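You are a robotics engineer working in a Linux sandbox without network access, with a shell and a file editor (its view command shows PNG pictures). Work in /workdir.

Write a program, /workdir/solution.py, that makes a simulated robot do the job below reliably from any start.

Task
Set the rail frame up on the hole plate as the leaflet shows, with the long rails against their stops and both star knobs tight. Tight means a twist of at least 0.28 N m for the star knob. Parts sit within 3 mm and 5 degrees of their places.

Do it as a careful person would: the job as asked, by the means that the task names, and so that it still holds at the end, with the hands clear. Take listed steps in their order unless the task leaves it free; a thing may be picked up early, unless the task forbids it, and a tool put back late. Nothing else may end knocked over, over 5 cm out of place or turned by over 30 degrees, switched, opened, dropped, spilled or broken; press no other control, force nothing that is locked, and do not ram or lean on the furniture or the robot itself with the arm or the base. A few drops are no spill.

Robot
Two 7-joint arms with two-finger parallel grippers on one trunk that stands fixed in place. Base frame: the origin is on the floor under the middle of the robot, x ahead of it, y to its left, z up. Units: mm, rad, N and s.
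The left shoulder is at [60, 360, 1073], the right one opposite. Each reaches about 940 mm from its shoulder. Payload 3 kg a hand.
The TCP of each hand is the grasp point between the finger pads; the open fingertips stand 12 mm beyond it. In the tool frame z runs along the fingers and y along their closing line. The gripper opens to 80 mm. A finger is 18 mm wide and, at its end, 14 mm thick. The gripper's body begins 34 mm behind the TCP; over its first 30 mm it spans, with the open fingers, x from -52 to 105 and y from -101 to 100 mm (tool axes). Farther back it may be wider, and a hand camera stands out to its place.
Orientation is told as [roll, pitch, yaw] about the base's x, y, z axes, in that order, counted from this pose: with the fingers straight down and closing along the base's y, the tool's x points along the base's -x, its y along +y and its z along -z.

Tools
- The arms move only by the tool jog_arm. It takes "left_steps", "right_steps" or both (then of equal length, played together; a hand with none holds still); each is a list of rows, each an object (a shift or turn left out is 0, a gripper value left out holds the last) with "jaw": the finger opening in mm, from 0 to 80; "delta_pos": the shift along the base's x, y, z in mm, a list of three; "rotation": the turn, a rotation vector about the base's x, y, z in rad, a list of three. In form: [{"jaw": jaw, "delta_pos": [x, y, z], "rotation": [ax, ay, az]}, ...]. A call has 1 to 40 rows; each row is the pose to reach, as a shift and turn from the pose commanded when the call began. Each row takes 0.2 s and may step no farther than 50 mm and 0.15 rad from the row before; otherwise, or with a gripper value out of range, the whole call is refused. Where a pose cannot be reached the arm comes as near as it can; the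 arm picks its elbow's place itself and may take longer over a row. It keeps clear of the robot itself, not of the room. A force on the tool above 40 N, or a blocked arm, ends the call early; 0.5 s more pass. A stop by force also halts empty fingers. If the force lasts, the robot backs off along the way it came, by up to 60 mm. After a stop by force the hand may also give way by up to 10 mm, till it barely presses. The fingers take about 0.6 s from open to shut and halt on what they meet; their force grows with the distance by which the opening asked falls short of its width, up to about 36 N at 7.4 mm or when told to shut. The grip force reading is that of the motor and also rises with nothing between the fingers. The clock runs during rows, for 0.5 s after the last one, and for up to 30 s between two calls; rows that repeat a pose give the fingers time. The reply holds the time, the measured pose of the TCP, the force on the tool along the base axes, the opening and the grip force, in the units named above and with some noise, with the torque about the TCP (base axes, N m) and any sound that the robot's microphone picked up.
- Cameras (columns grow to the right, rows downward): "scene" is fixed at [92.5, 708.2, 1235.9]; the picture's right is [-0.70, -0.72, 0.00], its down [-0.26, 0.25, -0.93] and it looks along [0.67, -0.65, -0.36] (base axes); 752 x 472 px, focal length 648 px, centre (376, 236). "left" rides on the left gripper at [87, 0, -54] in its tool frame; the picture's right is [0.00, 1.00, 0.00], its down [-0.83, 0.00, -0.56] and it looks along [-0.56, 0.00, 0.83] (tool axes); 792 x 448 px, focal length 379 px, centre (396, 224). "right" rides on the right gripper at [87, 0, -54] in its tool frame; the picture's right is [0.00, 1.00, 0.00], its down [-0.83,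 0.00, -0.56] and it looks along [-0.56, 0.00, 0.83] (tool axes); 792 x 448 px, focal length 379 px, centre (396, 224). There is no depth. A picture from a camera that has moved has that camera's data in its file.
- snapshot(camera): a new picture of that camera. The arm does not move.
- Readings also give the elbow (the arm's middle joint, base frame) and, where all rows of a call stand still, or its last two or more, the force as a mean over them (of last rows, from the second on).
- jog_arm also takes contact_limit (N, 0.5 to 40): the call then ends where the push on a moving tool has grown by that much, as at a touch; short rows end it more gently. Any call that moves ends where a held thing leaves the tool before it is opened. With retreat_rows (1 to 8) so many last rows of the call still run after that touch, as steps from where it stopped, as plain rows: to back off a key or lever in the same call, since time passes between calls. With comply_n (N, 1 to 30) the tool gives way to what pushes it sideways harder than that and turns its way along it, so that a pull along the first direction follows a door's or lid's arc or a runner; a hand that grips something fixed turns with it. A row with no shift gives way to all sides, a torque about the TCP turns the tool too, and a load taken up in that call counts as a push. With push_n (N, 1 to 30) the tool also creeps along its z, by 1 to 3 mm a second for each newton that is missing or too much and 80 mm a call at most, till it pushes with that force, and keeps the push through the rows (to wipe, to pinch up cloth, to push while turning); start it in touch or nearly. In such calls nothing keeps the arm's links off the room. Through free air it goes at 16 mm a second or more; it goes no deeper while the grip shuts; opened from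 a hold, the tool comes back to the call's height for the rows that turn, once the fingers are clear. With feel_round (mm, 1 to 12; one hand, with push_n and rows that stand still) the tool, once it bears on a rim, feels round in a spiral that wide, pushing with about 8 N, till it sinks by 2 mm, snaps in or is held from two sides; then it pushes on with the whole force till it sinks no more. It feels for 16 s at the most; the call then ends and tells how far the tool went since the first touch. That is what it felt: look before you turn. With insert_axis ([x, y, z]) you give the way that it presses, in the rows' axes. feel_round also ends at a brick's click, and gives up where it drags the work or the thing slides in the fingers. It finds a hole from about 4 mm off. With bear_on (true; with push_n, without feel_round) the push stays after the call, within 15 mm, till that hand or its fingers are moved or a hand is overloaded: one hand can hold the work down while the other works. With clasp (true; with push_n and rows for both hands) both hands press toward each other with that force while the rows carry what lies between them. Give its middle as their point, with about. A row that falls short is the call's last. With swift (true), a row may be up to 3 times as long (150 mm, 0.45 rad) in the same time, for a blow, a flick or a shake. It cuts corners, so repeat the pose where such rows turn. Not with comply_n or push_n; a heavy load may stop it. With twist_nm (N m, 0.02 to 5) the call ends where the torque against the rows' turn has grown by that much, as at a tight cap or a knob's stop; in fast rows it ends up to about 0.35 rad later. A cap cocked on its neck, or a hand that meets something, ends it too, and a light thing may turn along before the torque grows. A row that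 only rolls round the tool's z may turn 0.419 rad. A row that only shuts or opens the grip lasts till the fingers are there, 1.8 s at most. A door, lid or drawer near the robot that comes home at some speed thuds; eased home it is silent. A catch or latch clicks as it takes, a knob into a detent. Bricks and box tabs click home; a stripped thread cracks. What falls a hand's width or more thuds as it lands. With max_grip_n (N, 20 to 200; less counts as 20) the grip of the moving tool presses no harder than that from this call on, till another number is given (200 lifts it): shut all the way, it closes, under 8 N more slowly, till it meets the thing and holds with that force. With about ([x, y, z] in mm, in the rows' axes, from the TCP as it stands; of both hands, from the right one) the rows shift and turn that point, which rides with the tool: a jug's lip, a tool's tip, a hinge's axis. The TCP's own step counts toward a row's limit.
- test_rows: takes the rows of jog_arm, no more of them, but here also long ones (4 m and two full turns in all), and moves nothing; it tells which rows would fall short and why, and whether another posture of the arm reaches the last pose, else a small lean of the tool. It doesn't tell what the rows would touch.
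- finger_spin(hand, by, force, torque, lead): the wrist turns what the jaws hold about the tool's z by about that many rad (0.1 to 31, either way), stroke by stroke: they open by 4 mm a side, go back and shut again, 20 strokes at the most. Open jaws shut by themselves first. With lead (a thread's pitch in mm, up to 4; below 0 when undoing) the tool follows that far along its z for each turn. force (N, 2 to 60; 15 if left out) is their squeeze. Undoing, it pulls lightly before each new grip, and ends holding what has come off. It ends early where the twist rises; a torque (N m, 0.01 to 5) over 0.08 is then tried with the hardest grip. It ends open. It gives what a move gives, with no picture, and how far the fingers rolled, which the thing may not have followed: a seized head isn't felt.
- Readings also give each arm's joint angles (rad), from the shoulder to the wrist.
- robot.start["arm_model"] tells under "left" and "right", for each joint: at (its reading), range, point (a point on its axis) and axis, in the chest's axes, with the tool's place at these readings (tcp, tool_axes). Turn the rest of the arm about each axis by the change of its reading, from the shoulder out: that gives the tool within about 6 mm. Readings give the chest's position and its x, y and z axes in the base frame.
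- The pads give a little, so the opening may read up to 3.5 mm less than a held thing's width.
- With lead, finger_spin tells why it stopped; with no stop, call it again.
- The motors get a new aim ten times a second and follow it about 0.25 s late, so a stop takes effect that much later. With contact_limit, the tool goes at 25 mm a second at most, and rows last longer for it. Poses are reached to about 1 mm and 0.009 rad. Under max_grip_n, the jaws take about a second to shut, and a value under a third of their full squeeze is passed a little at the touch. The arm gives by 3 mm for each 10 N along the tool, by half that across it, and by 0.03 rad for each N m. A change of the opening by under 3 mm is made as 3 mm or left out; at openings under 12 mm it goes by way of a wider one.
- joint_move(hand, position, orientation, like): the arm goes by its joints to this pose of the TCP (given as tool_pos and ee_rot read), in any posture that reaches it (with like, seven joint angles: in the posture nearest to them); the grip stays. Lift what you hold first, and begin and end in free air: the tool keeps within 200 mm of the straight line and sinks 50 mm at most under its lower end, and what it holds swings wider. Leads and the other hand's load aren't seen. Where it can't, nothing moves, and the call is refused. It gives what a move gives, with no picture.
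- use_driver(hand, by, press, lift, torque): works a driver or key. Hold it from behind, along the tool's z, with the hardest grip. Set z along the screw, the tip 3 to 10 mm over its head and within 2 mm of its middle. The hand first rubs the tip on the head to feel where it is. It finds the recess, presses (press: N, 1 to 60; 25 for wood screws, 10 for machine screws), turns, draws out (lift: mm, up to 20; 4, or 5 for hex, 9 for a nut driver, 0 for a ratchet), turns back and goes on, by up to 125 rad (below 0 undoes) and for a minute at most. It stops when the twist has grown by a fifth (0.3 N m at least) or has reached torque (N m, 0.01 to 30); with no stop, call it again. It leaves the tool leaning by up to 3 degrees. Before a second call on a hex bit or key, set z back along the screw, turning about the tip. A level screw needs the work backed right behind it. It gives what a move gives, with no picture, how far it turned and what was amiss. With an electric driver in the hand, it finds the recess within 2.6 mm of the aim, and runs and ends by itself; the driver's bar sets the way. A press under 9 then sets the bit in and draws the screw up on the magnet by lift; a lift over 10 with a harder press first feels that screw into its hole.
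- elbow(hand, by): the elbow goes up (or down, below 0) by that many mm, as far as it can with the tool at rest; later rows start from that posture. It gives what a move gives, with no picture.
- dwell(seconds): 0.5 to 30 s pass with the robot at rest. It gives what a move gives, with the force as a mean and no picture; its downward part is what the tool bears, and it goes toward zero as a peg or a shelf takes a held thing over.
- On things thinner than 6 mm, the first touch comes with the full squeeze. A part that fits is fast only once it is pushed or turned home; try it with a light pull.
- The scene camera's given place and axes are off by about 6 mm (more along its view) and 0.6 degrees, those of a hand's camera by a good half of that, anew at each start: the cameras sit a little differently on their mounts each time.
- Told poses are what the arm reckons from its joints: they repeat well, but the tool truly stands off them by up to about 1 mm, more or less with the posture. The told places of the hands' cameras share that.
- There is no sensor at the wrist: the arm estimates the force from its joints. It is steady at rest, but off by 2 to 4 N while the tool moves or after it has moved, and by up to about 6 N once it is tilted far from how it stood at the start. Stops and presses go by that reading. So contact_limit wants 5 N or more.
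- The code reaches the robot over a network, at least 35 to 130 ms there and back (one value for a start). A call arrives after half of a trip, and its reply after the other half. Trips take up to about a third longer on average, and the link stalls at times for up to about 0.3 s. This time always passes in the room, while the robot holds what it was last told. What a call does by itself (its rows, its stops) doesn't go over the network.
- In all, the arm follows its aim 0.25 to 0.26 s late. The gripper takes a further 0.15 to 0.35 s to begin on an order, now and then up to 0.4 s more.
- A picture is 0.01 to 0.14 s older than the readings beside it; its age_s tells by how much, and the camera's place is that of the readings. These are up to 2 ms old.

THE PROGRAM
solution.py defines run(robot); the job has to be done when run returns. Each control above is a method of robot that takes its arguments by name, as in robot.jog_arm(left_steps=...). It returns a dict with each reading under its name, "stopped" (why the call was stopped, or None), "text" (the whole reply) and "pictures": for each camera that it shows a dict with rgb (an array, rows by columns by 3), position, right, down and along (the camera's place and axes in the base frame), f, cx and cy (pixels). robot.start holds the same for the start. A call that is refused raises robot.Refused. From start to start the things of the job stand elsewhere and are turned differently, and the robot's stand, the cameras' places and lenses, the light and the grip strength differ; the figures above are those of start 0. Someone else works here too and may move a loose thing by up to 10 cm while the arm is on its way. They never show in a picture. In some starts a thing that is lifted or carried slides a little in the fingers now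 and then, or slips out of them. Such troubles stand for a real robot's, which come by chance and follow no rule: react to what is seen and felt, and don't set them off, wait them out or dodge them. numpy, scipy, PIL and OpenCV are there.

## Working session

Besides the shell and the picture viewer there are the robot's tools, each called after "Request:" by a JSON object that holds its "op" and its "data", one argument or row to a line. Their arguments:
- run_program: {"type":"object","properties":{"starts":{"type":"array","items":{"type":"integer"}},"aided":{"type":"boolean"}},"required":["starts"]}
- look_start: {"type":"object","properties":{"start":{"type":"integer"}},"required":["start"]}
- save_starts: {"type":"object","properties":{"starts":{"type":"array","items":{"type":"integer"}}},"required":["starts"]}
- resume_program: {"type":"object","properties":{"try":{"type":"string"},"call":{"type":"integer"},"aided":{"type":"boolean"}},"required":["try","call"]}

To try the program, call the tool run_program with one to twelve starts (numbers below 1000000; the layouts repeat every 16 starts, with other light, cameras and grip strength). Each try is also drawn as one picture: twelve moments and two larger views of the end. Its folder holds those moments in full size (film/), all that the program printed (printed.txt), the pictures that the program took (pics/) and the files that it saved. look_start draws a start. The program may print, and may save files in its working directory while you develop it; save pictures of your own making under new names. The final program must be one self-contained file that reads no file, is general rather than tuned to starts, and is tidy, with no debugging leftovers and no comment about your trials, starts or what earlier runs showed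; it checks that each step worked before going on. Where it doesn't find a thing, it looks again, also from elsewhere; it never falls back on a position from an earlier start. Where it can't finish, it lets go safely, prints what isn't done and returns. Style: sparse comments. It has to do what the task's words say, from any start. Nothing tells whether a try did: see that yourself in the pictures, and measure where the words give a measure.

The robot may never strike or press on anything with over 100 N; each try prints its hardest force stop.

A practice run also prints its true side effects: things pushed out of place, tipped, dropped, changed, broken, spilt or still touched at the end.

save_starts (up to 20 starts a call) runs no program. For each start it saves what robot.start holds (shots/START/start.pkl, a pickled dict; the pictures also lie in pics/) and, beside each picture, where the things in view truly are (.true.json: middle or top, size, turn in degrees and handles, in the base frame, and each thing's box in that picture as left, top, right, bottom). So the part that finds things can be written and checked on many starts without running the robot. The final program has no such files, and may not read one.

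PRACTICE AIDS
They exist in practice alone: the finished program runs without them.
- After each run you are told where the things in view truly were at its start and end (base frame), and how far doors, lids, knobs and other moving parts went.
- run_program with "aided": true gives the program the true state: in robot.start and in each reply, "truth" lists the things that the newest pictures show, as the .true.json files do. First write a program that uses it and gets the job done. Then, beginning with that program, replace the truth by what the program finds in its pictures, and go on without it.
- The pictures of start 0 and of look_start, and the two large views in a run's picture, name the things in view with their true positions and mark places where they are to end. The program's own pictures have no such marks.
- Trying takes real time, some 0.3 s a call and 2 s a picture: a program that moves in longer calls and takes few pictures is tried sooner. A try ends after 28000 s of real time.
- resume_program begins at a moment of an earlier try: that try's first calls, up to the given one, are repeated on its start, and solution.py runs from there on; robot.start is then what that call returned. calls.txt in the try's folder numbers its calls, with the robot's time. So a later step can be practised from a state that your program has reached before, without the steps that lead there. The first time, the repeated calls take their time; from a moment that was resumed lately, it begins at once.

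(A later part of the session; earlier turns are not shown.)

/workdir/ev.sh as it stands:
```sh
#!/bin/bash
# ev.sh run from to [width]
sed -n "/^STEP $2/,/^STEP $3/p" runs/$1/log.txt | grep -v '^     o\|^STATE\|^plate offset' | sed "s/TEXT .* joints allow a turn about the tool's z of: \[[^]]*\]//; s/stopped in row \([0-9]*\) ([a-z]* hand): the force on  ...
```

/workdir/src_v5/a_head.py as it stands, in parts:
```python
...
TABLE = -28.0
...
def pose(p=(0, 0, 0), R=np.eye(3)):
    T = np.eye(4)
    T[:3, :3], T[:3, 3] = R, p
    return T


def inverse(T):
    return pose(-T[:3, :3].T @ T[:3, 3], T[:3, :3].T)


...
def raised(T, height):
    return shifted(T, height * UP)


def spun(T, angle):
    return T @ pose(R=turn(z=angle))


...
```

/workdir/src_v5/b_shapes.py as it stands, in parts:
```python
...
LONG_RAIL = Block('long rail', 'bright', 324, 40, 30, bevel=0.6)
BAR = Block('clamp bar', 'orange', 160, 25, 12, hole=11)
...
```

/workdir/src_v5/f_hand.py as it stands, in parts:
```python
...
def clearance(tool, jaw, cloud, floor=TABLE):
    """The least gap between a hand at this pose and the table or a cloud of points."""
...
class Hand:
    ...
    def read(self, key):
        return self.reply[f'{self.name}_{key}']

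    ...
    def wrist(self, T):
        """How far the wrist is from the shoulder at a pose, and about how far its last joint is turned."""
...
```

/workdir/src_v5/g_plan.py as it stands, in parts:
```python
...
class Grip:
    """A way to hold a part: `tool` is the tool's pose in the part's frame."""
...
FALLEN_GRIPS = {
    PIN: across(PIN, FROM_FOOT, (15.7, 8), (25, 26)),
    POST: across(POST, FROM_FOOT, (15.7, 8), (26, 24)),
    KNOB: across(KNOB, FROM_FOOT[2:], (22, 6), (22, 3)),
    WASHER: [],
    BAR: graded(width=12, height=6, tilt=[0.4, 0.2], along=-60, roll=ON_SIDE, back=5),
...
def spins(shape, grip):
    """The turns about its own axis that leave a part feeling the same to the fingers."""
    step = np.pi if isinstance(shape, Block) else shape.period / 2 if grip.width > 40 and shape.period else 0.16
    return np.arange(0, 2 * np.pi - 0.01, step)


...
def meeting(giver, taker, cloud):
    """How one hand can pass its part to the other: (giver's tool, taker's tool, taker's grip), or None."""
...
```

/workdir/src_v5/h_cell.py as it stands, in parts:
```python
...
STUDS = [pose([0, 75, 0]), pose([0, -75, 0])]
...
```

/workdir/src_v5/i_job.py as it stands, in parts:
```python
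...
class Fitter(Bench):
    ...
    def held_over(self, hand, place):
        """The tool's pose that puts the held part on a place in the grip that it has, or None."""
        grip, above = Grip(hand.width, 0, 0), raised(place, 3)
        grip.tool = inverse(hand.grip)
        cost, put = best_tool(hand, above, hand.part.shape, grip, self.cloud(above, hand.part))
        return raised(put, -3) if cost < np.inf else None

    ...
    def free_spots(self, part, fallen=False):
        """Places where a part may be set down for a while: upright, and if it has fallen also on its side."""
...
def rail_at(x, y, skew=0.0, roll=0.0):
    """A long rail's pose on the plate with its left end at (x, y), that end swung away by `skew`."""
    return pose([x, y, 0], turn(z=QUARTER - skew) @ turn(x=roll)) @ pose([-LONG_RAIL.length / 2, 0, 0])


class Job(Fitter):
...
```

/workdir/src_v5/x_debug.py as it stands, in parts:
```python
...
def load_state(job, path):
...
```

```bash
cd /workdir && cat > t_off.py <<'EOF'
from t_case import *
class Rb: start={}
exec(open('src/x_debug.py').read().split('def load_state')[1].join(['def load_state','']))
def jobat(run,n):
    job=Job(Rb);load_state(job,'runs/%s/state_%02d.pkl'%(run,n));return job
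def why(job,hand,spot):
    grip,above=Grip(hand.width,0,0),raised(spot,3);grip.tool=inverse(hand.grip);shape=hand.part.shape
    cloud=job.cloud(above,hand.part);out=[]
    for a in spins(shape,grip)[:2]:
        T=spun(above,a)@grip.tool
        out.append((round(T[2,2],2),np.round(hand.wrist(T),2).tolist(),round(float(clearance(T,grip.jaw,cloud)),1),round(float(clearance(T,grip.jaw,cloud[:0])),1)))
    return out
EOF
cat > tmp/a.py <<'EOF'
exec(open('t_off.py').read())
for run,n,shape,place in (('024_start242',13,BAR,raised(STUDS[1],30)),('024_start244',9,LONG_RAIL,rail_at(75.9,8,0.067))):
    job=jobat(run,n);part=min([p for p in job.parts if p.shape is shape and p.place is None],key=lambda p:p.pose[1,3]);part.pose=None
    print([ (p.shape.name,p.pose[:3,3].round()) for p in job.parts if p.pose is not None and p.place is None])
    for g in FALLEN_GRIPS[shape]:
        job.right.part,job.right.grip,job.right.width=part,inverse(g.tool),g.width
        plan=meeting(job.right,job.left,job.cloud(pose([-70,0,TABLE]),part))
        if plan is None: print('none');continue
        given,tool,grip=plan
        L=job.left;L.part,L.width,L.grip=part,grip.width,inverse(tool)@given@job.right.grip
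        print(shape.name,'given',given[:3,3],'grip',grip.tool[:3,3],grip.tool[:3,2])
        print('  place',why(job,L,place))
        for s in job.free_spots(part): print('  ',s[:3,3],why(job,L,s),job.held_over(L,s) is not None)
EOF
python tmp/a.py
```

```text
[('washer', array([ -53., -377.,  -18.])), ('washer', array([ -51., -433.,  -18.])), ('star knob', array([ 76., 426., -28.])), ('star knob', array([-37., 411., -28.])), ('pin rack', array([  5., 309., -27.]))]
clamp bar given [-130.54   15.15  125.75] grip [ 0.  0. 17.] [ 0.3   0.   -0.96]
  place [(np.float64(-0.96), [820.05, -0.54], 5.5, 63.6), (np.float64(-0.96), [719.97, 2.5], 5.5, 63.6)]
   [-182.  -10.  -28.] [(np.float64(-0.96), [559.16, -2.05], -7.5, 5.6), (np.float64(-0.96), [623.9, 0.86], -7.6, 5.6)] False
   [-182.  -70.  -28.] [(np.float64(-0.96), [592.08, -2.13], -7.6, 5.6), (np.float64(-0.96), [663.33, 0.8], -7.7, 5.6)] False
   [-182.   50.  -28.] [(np.float64(-0.96), [530.29, -1.96], -7.3, 5.6), (np.float64(-0.96), [587.56, 0.92], -7.4, 5.6)] False
   [-182. -130.  -28.] [(np.float64(-0.96), [628.49, -2.2], -14.4, 5.6), (np.float64(-0.96), [705.38, 0.75], -11.4, 5.6)] False
   [-182.  110.  -28.] [(np.float64(-0.96), [506.07, -1.86], -15.0, 5.6), (np.float64(-0.96), [554.84, 1.0], -7.3, 5.6)] False
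   [-182. -190.  -28.] [(np.float64(-0.96), [667.89, -2.27], -5.0, 5.6), (np.float64(-0.96), [749.66, 0.7], 5.5, 5.6)] False
   [-182.  170.  -28.] [(np.float64(-0.96), [487.1, -1.76], -0.1, 5.6), (np.float64(-0.96), [526.35, 1.07], -7.2, 5.6)] False
clamp bar given [-18.89 -30.94 113.01] grip [ 0.  0. 14.] [ 0.39  0.   -0.92]
  place [(np.float64(-0.92), [839.33, -0.53], 2.0, 60.1), (np.float64(-0.92), [708.07, 2.46], 2.0, 60.1)]
   [-182.  -10.  -28.] [(np.float64(-0.92), [553.28, -1.98], -7.5, 2.1), (np.float64(-0.92), [638.4, 0.84], -7.6, 2.1)] False
   [-182.  -70.  -28.] [(np.float64(-0.92), [585.17, -2.06], -7.6, 2.1), (np.float64(-0.92), [678.8, 0.79], -7.7, 2.1)] False
   [-182.   50.  -28.] [(np.float64(-0.92), [525.58, -1.89], -7.3, 2.1), (np.float64(-0.92), [600.94, 0.9], -7.4, 2.1)] False
   [-182. -130.  -28.] [(np.float64(-0.92), [620.68, -2.14], -15.7, 2.1), (np.float64(-0.92), [721.69, 0.74], -9.4, 2.1)] False
   [-182.  110.  -28.] [(np.float64(-0.92), [502.7, -1.8], -19.1, 2.1), (np.float64(-0.92), [566.93, 0.97], -7.3, 2.1)] False
   [-182. -190.  -28.] [(np.float64(-0.92), [659.3, -2.21], -7.9, 2.1), (np.float64(-0.92), [766.68, 0.69], 2.1, 2.1)] False
   [-182.  170.  -28.] [(np.float64(-0.92), [485.24, -1.7], 1.8, 2.1), (np.float64(-0.92), [536.97, 1.04], -8.0, 2.1)] True
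clamp bar given [-130.93    0.87   86.78] grip [ 0.  0. 17.] [ 0.3   0.   -0.96]
  place [(np.float64(-0.96), [820.05, -0.54], 5.5, 63.6), (np.float64(-0.96), [719.97, 2.5], 5.5, 63.6)]
   [-182.  -10.  -28.] [(np.float64(-0.96), [559.16, -2.05], -7.5, 5.6), (np.float64(-0.96), [623.9, 0.86], -7.6, 5.6)] False
   [-182.  -70.  -28.] [(np.float64(-0.96), [592.08, -2.13], -7.6, 5.6), (np.float64(-0.96), [663.33, 0.8], -7.7, 5.6)] False
   [-182.   50.  -28.] [(np.float64(-0.96), [530.29, -1.96], -7.3, 5.6), (np.float64(-0.96), [587.56, 0.92], -7.4, 5.6)] False
   [-182. -130.  -28.] [(np.float64(-0.96), [628.49, -2.2], -14.4, 5.6), (np.float64(-0.96), [705.38, 0.75], -11.4, 5.6)] False
   [-182.  110.  -28.] [(np.float64(-0.96), [506.07, -1.86], -15.0, 5.6), (np.float64(-0.96), [554.84, 1.0], -7.3, 5.6)] False
   [-182. -190.  -28.] [(np.float64(-0.96), [667.89, -2.27], -5.0, 5.6), (np.float64(-0.96), [749.66, 0.7], 5.5, 5.6)] False
   [-182.  170.  -28.] [(np.float64(-0.96), [487.1, -1.76], -0.1, 5.6), (np.float64(-0.96), [526.35, 1.07], -7.2, 5.6)] False
clamp bar given [-10.33   0.41 139.83] grip [ 0.  0. 14.] [ 0.3   0.   -0.96]
  place [(np.float64(-0.96), [820.19, -0.53], 3.0, 60.6), (np.float64(-0.96), [720.31, 2.5], 3.0, 60.6)]
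   [-182.  -10.  -28.] [(np.float64(-0.96), [559.86, -2.05], -7.5, 2.6), (np.float64(-0.96), [624.39, 0.86], -7.6, 2.6)] False
   [-182.  -70.  -28.] [(np.float64(-0.96), [592.75, -2.13], -7.6, 2.6), (np.float64(-0.96), [663.79, 0.8], -7.7, 2.6)] False
   [-182.   50.  -28.] [(np.float64(-0.96), [531.02, -1.96], -7.4, 2.6), (np.float64(-0.96), [588.09, 0.92], -7.4, 2.6)] False
   [-182. -130.  -28.] [(np.float64(-0.96), [629.13, -2.2], -17.2, 2.6), (np.float64(-0.96), [705.81, 0.75], -11.2, 2.6)] False
   [-182.  110.  -28.] [(np.float64(-0.96), [506.82, -1.86], -17.8, 2.6), (np.float64(-0.96), [555.41, 0.99], -7.3, 2.6)] False
   [-182. -190.  -28.] [(np.float64(-0.96), [668.5, -2.27], -5.8, 2.6), (np.float64(-0.96), [750.05, 0.7], 2.6, 2.6)] False
   [-182.  170.  -28.] [(np.float64(-0.96), [487.86, -1.76], -1.8, 2.6), (np.float64(-0.96), [526.96, 1.07], -7.2, 2.6)] False
[('long rail', array([-189.,  217.,  -28.])), ('clamp bar', array([  30., -449.,  -18.])), ('clamp bar', array([  54., -400.,  -18.])), ('washer', array([ -67., -341.,  -18.])), ('washer', array([ -91., -390.,  -18.])), ('star knob', array([-99., 363., -28.])), ('star knob', array([ 15., 425., -28.])), ('pin rack', array([ 60., 282., -28.]))]
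long rail given [-138.93   26.81  107.43] grip [10.  0. 28.] [ 0.2   0.   -0.98]
  place [(np.float64(-0.98), [850.33, -2.05], 3.5, 45.3), (np.float64(-0.98), [880.27, 1.01], -2.1, 45.3)]
   [-182. -130.  -28.] [(np.float64(-0.98), [642.96, -2.27], -4.8, 17.3), (np.float64(-0.98), [681.73, 0.77], -3.3, 17.3)] False
   [-182. -190.  -28.] [(np.float64(-0.98), [683.78, 3.96], 5.5, 17.3), (np.float64(-0.98), [725.03, 0.72], 5.5, 17.3)] False
long rail given [-19.31  -4.44 150.1 ] grip [20.  0. 28.] [ 0.2   0.   -0.98]
  place [(np.float64(-0.98), [875.03, 1.02], -6.4, 45.3), (np.float64(-0.98), [855.17, -2.06], 2.2, 45.3)]
   [-182. -130.  -28.] [(np.float64(-0.98), [674.74, 0.78], -4.8, 17.3), (np.float64(-0.98), [649.58, -2.28], -4.7, 17.3)] False
   [-182. -190.  -28.] [(np.float64(-0.98), [717.66, 0.73], 5.5, 17.3), (np.float64(-0.98), [690.82, 3.95], 5.5, 17.3)] False
long rail given [-142.75   10.74   96.88] grip [ 0.  0. 28.] [ 0.2   0.   -0.98]
  place [(np.float64(-0.98), [845.56, -2.04], 5.5, 45.3), (np.float64(-0.98), [885.59, 1.0], 4.9, 45.3)]
   [-182. -130.  -28.] [(np.float64(-0.98), [636.42, -2.25], -3.3, 17.3), (np.float64(-0.98), [688.79, 0.77], -1.3, 17.3)] False
   [-182. -190.  -28.] [(np.float64(-0.98), [676.8, 3.97], 5.5, 17.3), (np.float64(-0.98), [732.45, 0.72], 5.5, 17.3)] False
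long rail given [ -4.4  -14.86 124.78] grip [ 0.  0. 28.] [ 0.2   0.   -0.98]
  place [(np.float64(-0.98), [845.56, -2.04], 5.5, 45.3), (np.float64(-0.98), [885.59, 1.0], 4.9, 45.3)]
   [-182. -130.  -28.] [(np.float64(-0.98), [636.42, -2.25], -3.3, 17.3), (np.float64(-0.98), [688.79, 0.77], -1.3, 17.3)] False
   [-182. -190.  -28.] [(np.float64(-0.98), [676.8, 3.97], 5.5, 17.3), (np.float64(-0.98), [732.45, 0.72], 5.5, 17.3)] False
```

```bash
cd /workdir && ./ev.sh 024_start247 'stop pin 1' 'stop pin 2' 190 | grep -v '^refind s.* True\|^refind [elp]' | sed -n '8,50p'; echo ------; ./ev.sh 024_start247 'left short' 'right short' 210 | grep -v '^refind' | sed -n '8,60p'
```

```text
DROP stop pin [-36.32 242.67 96.63]
 98.5 l jog 2 [-36.32 242.77 96.73] F [2.0, 1.8, -1.4] jaw 33.3 0.1 
 TRUTH stop pin [ 13. 238. -16.] -107.0 tilt 90
SETBACK DROP stop pin
 102.1 l jog 2 [-36.62 241.97 134.93] F [1.0, -1.5, -2.6] jaw 33.3 0.1 
 103.8 l jog 3 [-66.32 243.46 189.83] F [1.5, 1.2, -3.0] jaw 79.9 0.0 
 105.9 l jog 5 [ -8.98 174.62 134.75] F [1.8, -0.9, -3.3] jaw 79.9 0.0 
 107.6 l jog 5 [ -9.51 295.84 135.96] F [1.7, -0.8, -2.5] jaw 79.9 0.1 
examine stop pin [ 20.92 235.28 -39. ] -> [-15.17 246.8 -14.78] axis [ 0.95 -0.3 -0.03] [np.float64(0.31), np.float64(0.72)] [True, True, True] False True
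SETBACK there is no way to grip the stop pin
 115.4 l jog 3 [-44.65 245.67 190.01] F [1.7, -0.7, -4.6] jaw 79.9 0.1 
 117.4 l jog 5 [ -8.01 176.75 134.16] F [0.5, -0.2, -0.9] jaw 79.9 0.1 
 119.3 l jog 5 [ -8.9 295.76 134.99] F [1.8, 0.7, -2.5] jaw 79.9 0.0 
examine stop pin [ 21.71 235.8 -39. ] -> [-15.2 246.93 -14.35] axis [ 0.95 -0.3 -0.04] [np.float64(0.3), np.float64(0.75)] [True, True, True] False True
SETBACK there is no way to grip the stop pin
 127.2 l jog 3 [-44.63 246.31 190.04] F [1.9, 0.7, -1.5] jaw 79.9 0.0 
 129.2 l jog 5 [ -8.53 175.81 135.42] F [1.6, 0.8, -1.9] jaw 79.9 0.1 
 130.9 l jog 5 [ -8.28 295.48 134.85] F [1.2, 0.2, -2.9] jaw 79.9 0.1 
examine stop pin [ 21.64 235.45 -39. ] -> [-15.2 246.96 -15.52] axis [ 0.95 -0.3 -0.02] [np.float64(0.29), np.float64(0.75)] [True, True, True] False True
SETBACK there is no way to grip the stop pin
 138.9 l jog 3 [-45.37 247.3 190.2 ] F [1.1, -0.7, -2.0] jaw 79.9 0.0 
 140.9 l jog 5 [ -8.16 175.83 134.68] F [2.7, 0.8, -2.1] jaw 79.9 0.1 
 142.7 l jog 5 [ -8.24 295.95 135.6 ] F [0.8, 1.6, -1.2] jaw 79.9 0.0 
examine stop pin [ 21.65 235.8 -39. ] -> [-15.21 246.77 -13.83] axis [ 0.96 -0.29 -0.04] [np.float64(0.29), np.float64(0.73)] [True, True, True] False True
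SETBACK there is no way to grip the stop pin
 150.7 l jog 3 [-46.09 246.48 189.47] F [2.3, 0.2, -2.4] jaw 79.9 0.1 
 152.8 l jog 5 [ -7.69 176.19 135.09] F [1.2, 0.5, -1.8] jaw 79.9 0.0 
 154.5 l jog 5 [ -8.01 295.71 135.09] F [2.2, 1.2, -1.6] jaw 79.9 0.0 
examine stop pin [ 21.8 235.77 -39. ] -> [-15.11 246.82 -14.25] axis [ 0.96 -0.29 -0.03] [np.float64(0.27), np.float64(0.72)] [True, True, True] False True
 158.8 l jog 5 [-80.32 309.5 189.28] F [1.1, 1.1, -3.1] jaw 79.9 0.1 
 161.1 l jog 6 [-10.06 178.54 135.14] F [3.4, 1.6, -1.3] jaw 79.9 0.0 
 163.2 l jog 5 [ -9.24 299.39 135.39] F [0.7, -0.4, -1.4] jaw 79.9 0.0 
examine stop pin [ 20.35 238.55 -39. ] -> [-15.07 247.14 -14.05] axis [ 0.95 -0.3 -0.04] [np.float64(0.3), np.float64(0.67)] [True, True, True] False True
 167.4 l jog 5 [-12.75 186.51 135.54] F [2.1, 2.2, -1.7] jaw 79.9 0.0 
 169.2 l jog 5 [-12.39 307.55 133.86] F [3.0, 1.3, 0.0] jaw 79.9 0.2 
examine stop pin [ 14.25 248.45 -20.04] -> [-15.15 246.74 -14.06] axis [ 0.95 -0.29 -0.03] [np.float64(0.26), np.float64(0.68)] [True, True, True] False True
 173.2 l jog 7 [-80.14 149.81 191.12] F [3.2, -0.5, -0.7] jaw 79.9 0.0 
SETBACK there is no way to grip the stop pin
FAILED it failed six times
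 187.3 l jog 40 [-272.9 436.09 248.58] F [0.1, -0.4, -2.9] jaw 79.9 0.0 
 189.7 l jog 9 [-309.72 490.08 259.58] F [0.5, 1.1, -2.2] jaw 79.9 0.1 
STEP stop pin 2 190
------
 465.7 r jog 23 [ -72.73 -251.34 78.33] F [0.7, 0.1, -1.3] jaw 19.8 0.1 stopped in row 4 (right hand): the held thing left the tool; the commanded pose is now the measured one 
 | stopped in row 4 (right hand): the held thing left the tool; the commanded pose is now the measured one
SETBACK the short rail slipped out of the fingers
 466.9 r jog 3 [ -73.33 -251.34 135.13] F [0.5, 3.2, 2.0] jaw 0.0 22.9 
 468.5 r jog 5 [-102.93 -251.62 189.33] F [1.0, 0.1, 0.0] jaw 79.9 0.1 
 471.4 r jog 3 [-116.72 -289.58 134.92] F [1.6, 3.3, 0.5] jaw 79.9 0.1 
 473.1 r jog 5 [-117.34 -168.74 134.99] F [0.8, 1.7, -0.8] jaw 79.9 0.1 
examine short rail [ -86.83 -214.64 -6.86] -> [ -86.89 -215.05 -7.22] axis [-0.03 -1. 0.01] [np.float64(0.65)] [True, True, True] False True
nudge short rail [ -0.59 -19.99 -0. ] [ 0.01 0.34 -0.94]
 482.6 r jog 40 [ -85.8 -208.64 134.95] F [-0.2, 2.9, 1.2] jaw 0.0 23.2 
 484.0 r jog 4 [ -86.4 -208.64 66.15] F [-0.1, 2.0, -0.1] jaw 0.0 22.2 
 486.3 r jog 5 c14 [ -86.99 -208.96 34.12] F [0.4, 2.5, 1.0] jaw 0.0 23.1 
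 488.2 r jog 7 c6 [ -86.89 -208.36 23.42] F [-1.0, 1.9, 0.9] jaw 0.0 22.6 
 490.2 r jog 7 c12 [ -87.5 -228.96 23.82] F [-1.5, 2.8, -1.5] jaw 0.0 23.4 
 491.9 r jog 5 [ -87.6 -228.86 53.62] F [-1.2, 3.3, -1.3] jaw 0.0 23.1 
 493.0 r jog 3 [ -87.7 -228.36 134.92] F [0.0, 4.0, 2.1] jaw 0.0 22.8 
 501.6 r jog 40 [-116.4 -235.65 188.72] F [-0.6, 2.6, 0.3] jaw 79.5 0.1 
 502.6 r jog 2 [-116.7 -235.35 190.02] F [1.1, 2.1, -1.6] jaw 79.5 0.0 
 505.4 r jog 3 [-116.69 -279.78 134.92] F [-0.2, 1.4, -2.2] jaw 79.5 0.1 
 507.2 r jog 5 [-115.69 -158.8 135.04] F [0.2, 1.8, -0.4] jaw 79.5 0.1 
examine short rail [ -85.71 -204.5 -5.48] -> [ -86.73 -201.32 -0.87] axis [-0.03 -0.98 -0.21] [np.float64(0.48), np.float64(0.24)] [False, True, False] False True
 510.6 r jog 7 [-117.7 -340.31 135.26] F [-0.3, 2.3, 0.2] jaw 79.5 0.0 
 512.4 r jog 5 [-116.72 -219.88 134.89] F [-0.8, 1.3, 0.0] jaw 79.5 0.1 
examine short rail [ -87.05 -294.97 -5.93] -> [ -88.34 -296.58 -1.43] axis [ 0.02 0.98 -0.2 ] [np.float64(0.62)] [True, False, True] False True
 514.2 r jog 3 [-110.7 -280.02 134.77] F [-1.6, 1.1, -0.2] jaw 79.5 0.0 
 515.9 r jog 5 [-110.41 -159.35 135.12] F [0.9, -0.8, -0.2] jaw 79.5 0.1 
examine short rail [ -80.27 -204.66 19.97] -> [ -82.77 -204.58 13.65] axis [-0.03 -0.98 -0.21] [np.float64(0.33), np.float64(0.19)] [False, True, False] False True
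 518.8 r jog 6 [ -80.22 -310.69 190. ] F [0.5, 1.5, -1.2] jaw 79.5 0.0 
 521.8 r jog 3 [-118.26 -308.62 135.1 ] F [0.6, 1.2, 1.5] jaw 79.5 0.1 
 523.5 r jog 5 [-118.71 -188.37 135.27] F [-0.5, 1.2, -0.1] jaw 79.5 0.1 
examine short rail [ -88.66 -263.86 -9.58] -> [ -87.98 -264.44 -7.94] axis [0.03 1. 0.02] [np.float64(0.57), np.float64(0.31)] [True, True, False] False True
 526.3 r jog 5 [-118.28 -308.67 134.61] F [0.1, 2.2, -0.4] jaw 79.5 0.1 
 528.0 r jog 5 [-118.5 -188.08 135.24] F [0.8, 1.3, -0.7] jaw 79.5 0.2 
examine short rail [ -88.08 -233.18 -9.69] -> [ -87.27 -233.54 -8.29] axis [-0.02 -1. 0.02] [np.float64(0.63)] [True, True, True] False True
 530.2 r jog 5 [-116.55 -316.16 135.04] F [-0.7, 2.4, 0.9] jaw 79.5 0.0 
 531.9 r jog 5 [-117.14 -195.77 134.45] F [-0.6, 1.1, 0.9] jaw 79.5 0.1 
examine short rail [ -87.25 -270.88 20.28] -> [ -90.85 -270.12 20.04] axis [0.02 0.93 0.36] [np.float64(0.29), np.float64(0.22)] [True, True, True] False False
 534.1 r jog 3 [ -79.93 -150.01 190.9 ] F [-1.2, 1.1, -1.1] jaw 79.5 0.0 
 537.6 r jog 6 [-118.07 -307.58 134.86] F [-1.2, 3.3, 1.0] jaw 79.5 0.0 
 539.3 r jog 5 [-118.02 -187.58 134.25] F [1.0, 1.4, -0.3] jaw 79.5 0.0 
examine short rail [ -87.41 -232.61 -7.37] -> [ -87.43 -229.82 -0.93] axis [-0.02 -0.98 -0.21] [np.float64(0.69)] [True, True, True] False True
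 542.0 r jog 7 [-130.21 -245.43 46.46] F [-1.2, -0.3, -1.1] jaw 40.6 0.1 
 543.9 r jog 4 c14 [-130.07 -244.85 25.15] F [0.0, 0.8, -1.8] jaw 40.6 0.1 
 545.7 r jog 6 c9.0 [-130.57 -244.75 4.95] F [1.5, 2.1, 2.7] jaw 40.6 0.1 
 547.1 r jog 2 [-130.37 -245.25 8.45] F [-0.7, 1.8, 7.6] jaw 30.0 29.4 
 548.7 r jog 5 [-130.67 -244.95 31.75] F [-0.8, 2.4, -1.8] jaw 30.0 29.6 
grip short rail [-0.96 -0.52 -3.17] [ 0.25 -3.73 -7.97] 0.78 0.95
meeting [-34.63 -11.4 126.02] [-0.14 0.76 -0.64] [-82.81 20.29 113.77] [ 0.38 -0.67 -0.64] (np.float64(649.0030338362749), np.float64(-0.0431198467524202)) (np.float64(540.2624153024141), np.float64(3.237119166
 557.7 r jog 39 [-34.68 -11.54 125.75] F [-1.3, 1.8, 1.6] jaw 30.0 29.3 
 566.3 l jog 40 [-172.43 192.9 210.66] F [1.8, 1.4, -3.4] jaw 51.2 0.1 
 569.5 l jog 13 [-132.3 106.41 196.76] F [1.7, 1.3, -1.6] jaw 51.2 0.0 
 571.2 l jog 6 [-94.98 39.83 132.46] F [0.5, 0.7, -0.2] jaw 51.2 0.3 
 573.5 l jog 7 c9.0 [-82.57 20.08 114.17] F [-0.1, 2.2, -3.1] jaw 51.2 0.1 
```

```bash
cd /workdir && ls && wc -l src/*.py && cat build.sh && cat y_t.py | head -120
```

```text
base.py
build.sh
dev.py
e1.py
e2.py
edit.py
ev.sh
geo.py
lint.py
montage.py
pics
runs
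sheet.py
shots
solution.py
src
src_v1
src_v2
src_v3
src_v4
src_v5
start0
t_bias.py
t_cal.py
t_carry.py
t_case.py
t_det.py
t_det2.py
t_dim.py
t_drops.py
t_edge.py
t_hand.py
t_held.py
t_held2.py
t_leaf.py
t_leaf2.py
t_list.py
t_long.py
t_mc.py
t_meet.py
t_moved.py
t_mv.py
t_off.py
t_patch.py
t_plan.py
t_plan2.py
t_plan3.py
t_plate.py
t_rack.py
t_shape.py
t_shape2.py
t_side.py
t_slips.py
t_survey.py
t_tip.py
t_tumb.py
t_wash.py
t_why.py
tmp
  102 src/a_head.py
  163 src/b_shapes.py
   83 src/c_picture.py
  108 src/d_plate.py
  279 src/e_fit.py
  175 src/f_hand.py
  116 src/g_plan.py
  222 src/h_cell.py
  539 src/i_job.py
   57 src/x_debug.py
   42 src/y_drop.py
   26 src/y_k.py
   27 src/y_r4.py
   48 src/y_t.py
   15 src/z_run.py
 2002 total
#!/bin/bash
# build.sh [runfile] : development build; build.sh final : the program without debugging lines
cd /workdir/src
if [ "$1" = final ]; then cat [a-w]_*.py z_run.py | grep -v '#D$' > ../solution.py
else cat [a-w]_*.py x_debug.py ${1:-z_run.py} > ../solution.py; fi
python -m pyflakes ../solution.py 2>/dev/null; python -c "compile(open('../solution.py').read(),'s','exec')"cat: y_t.py: No such file or directory
```

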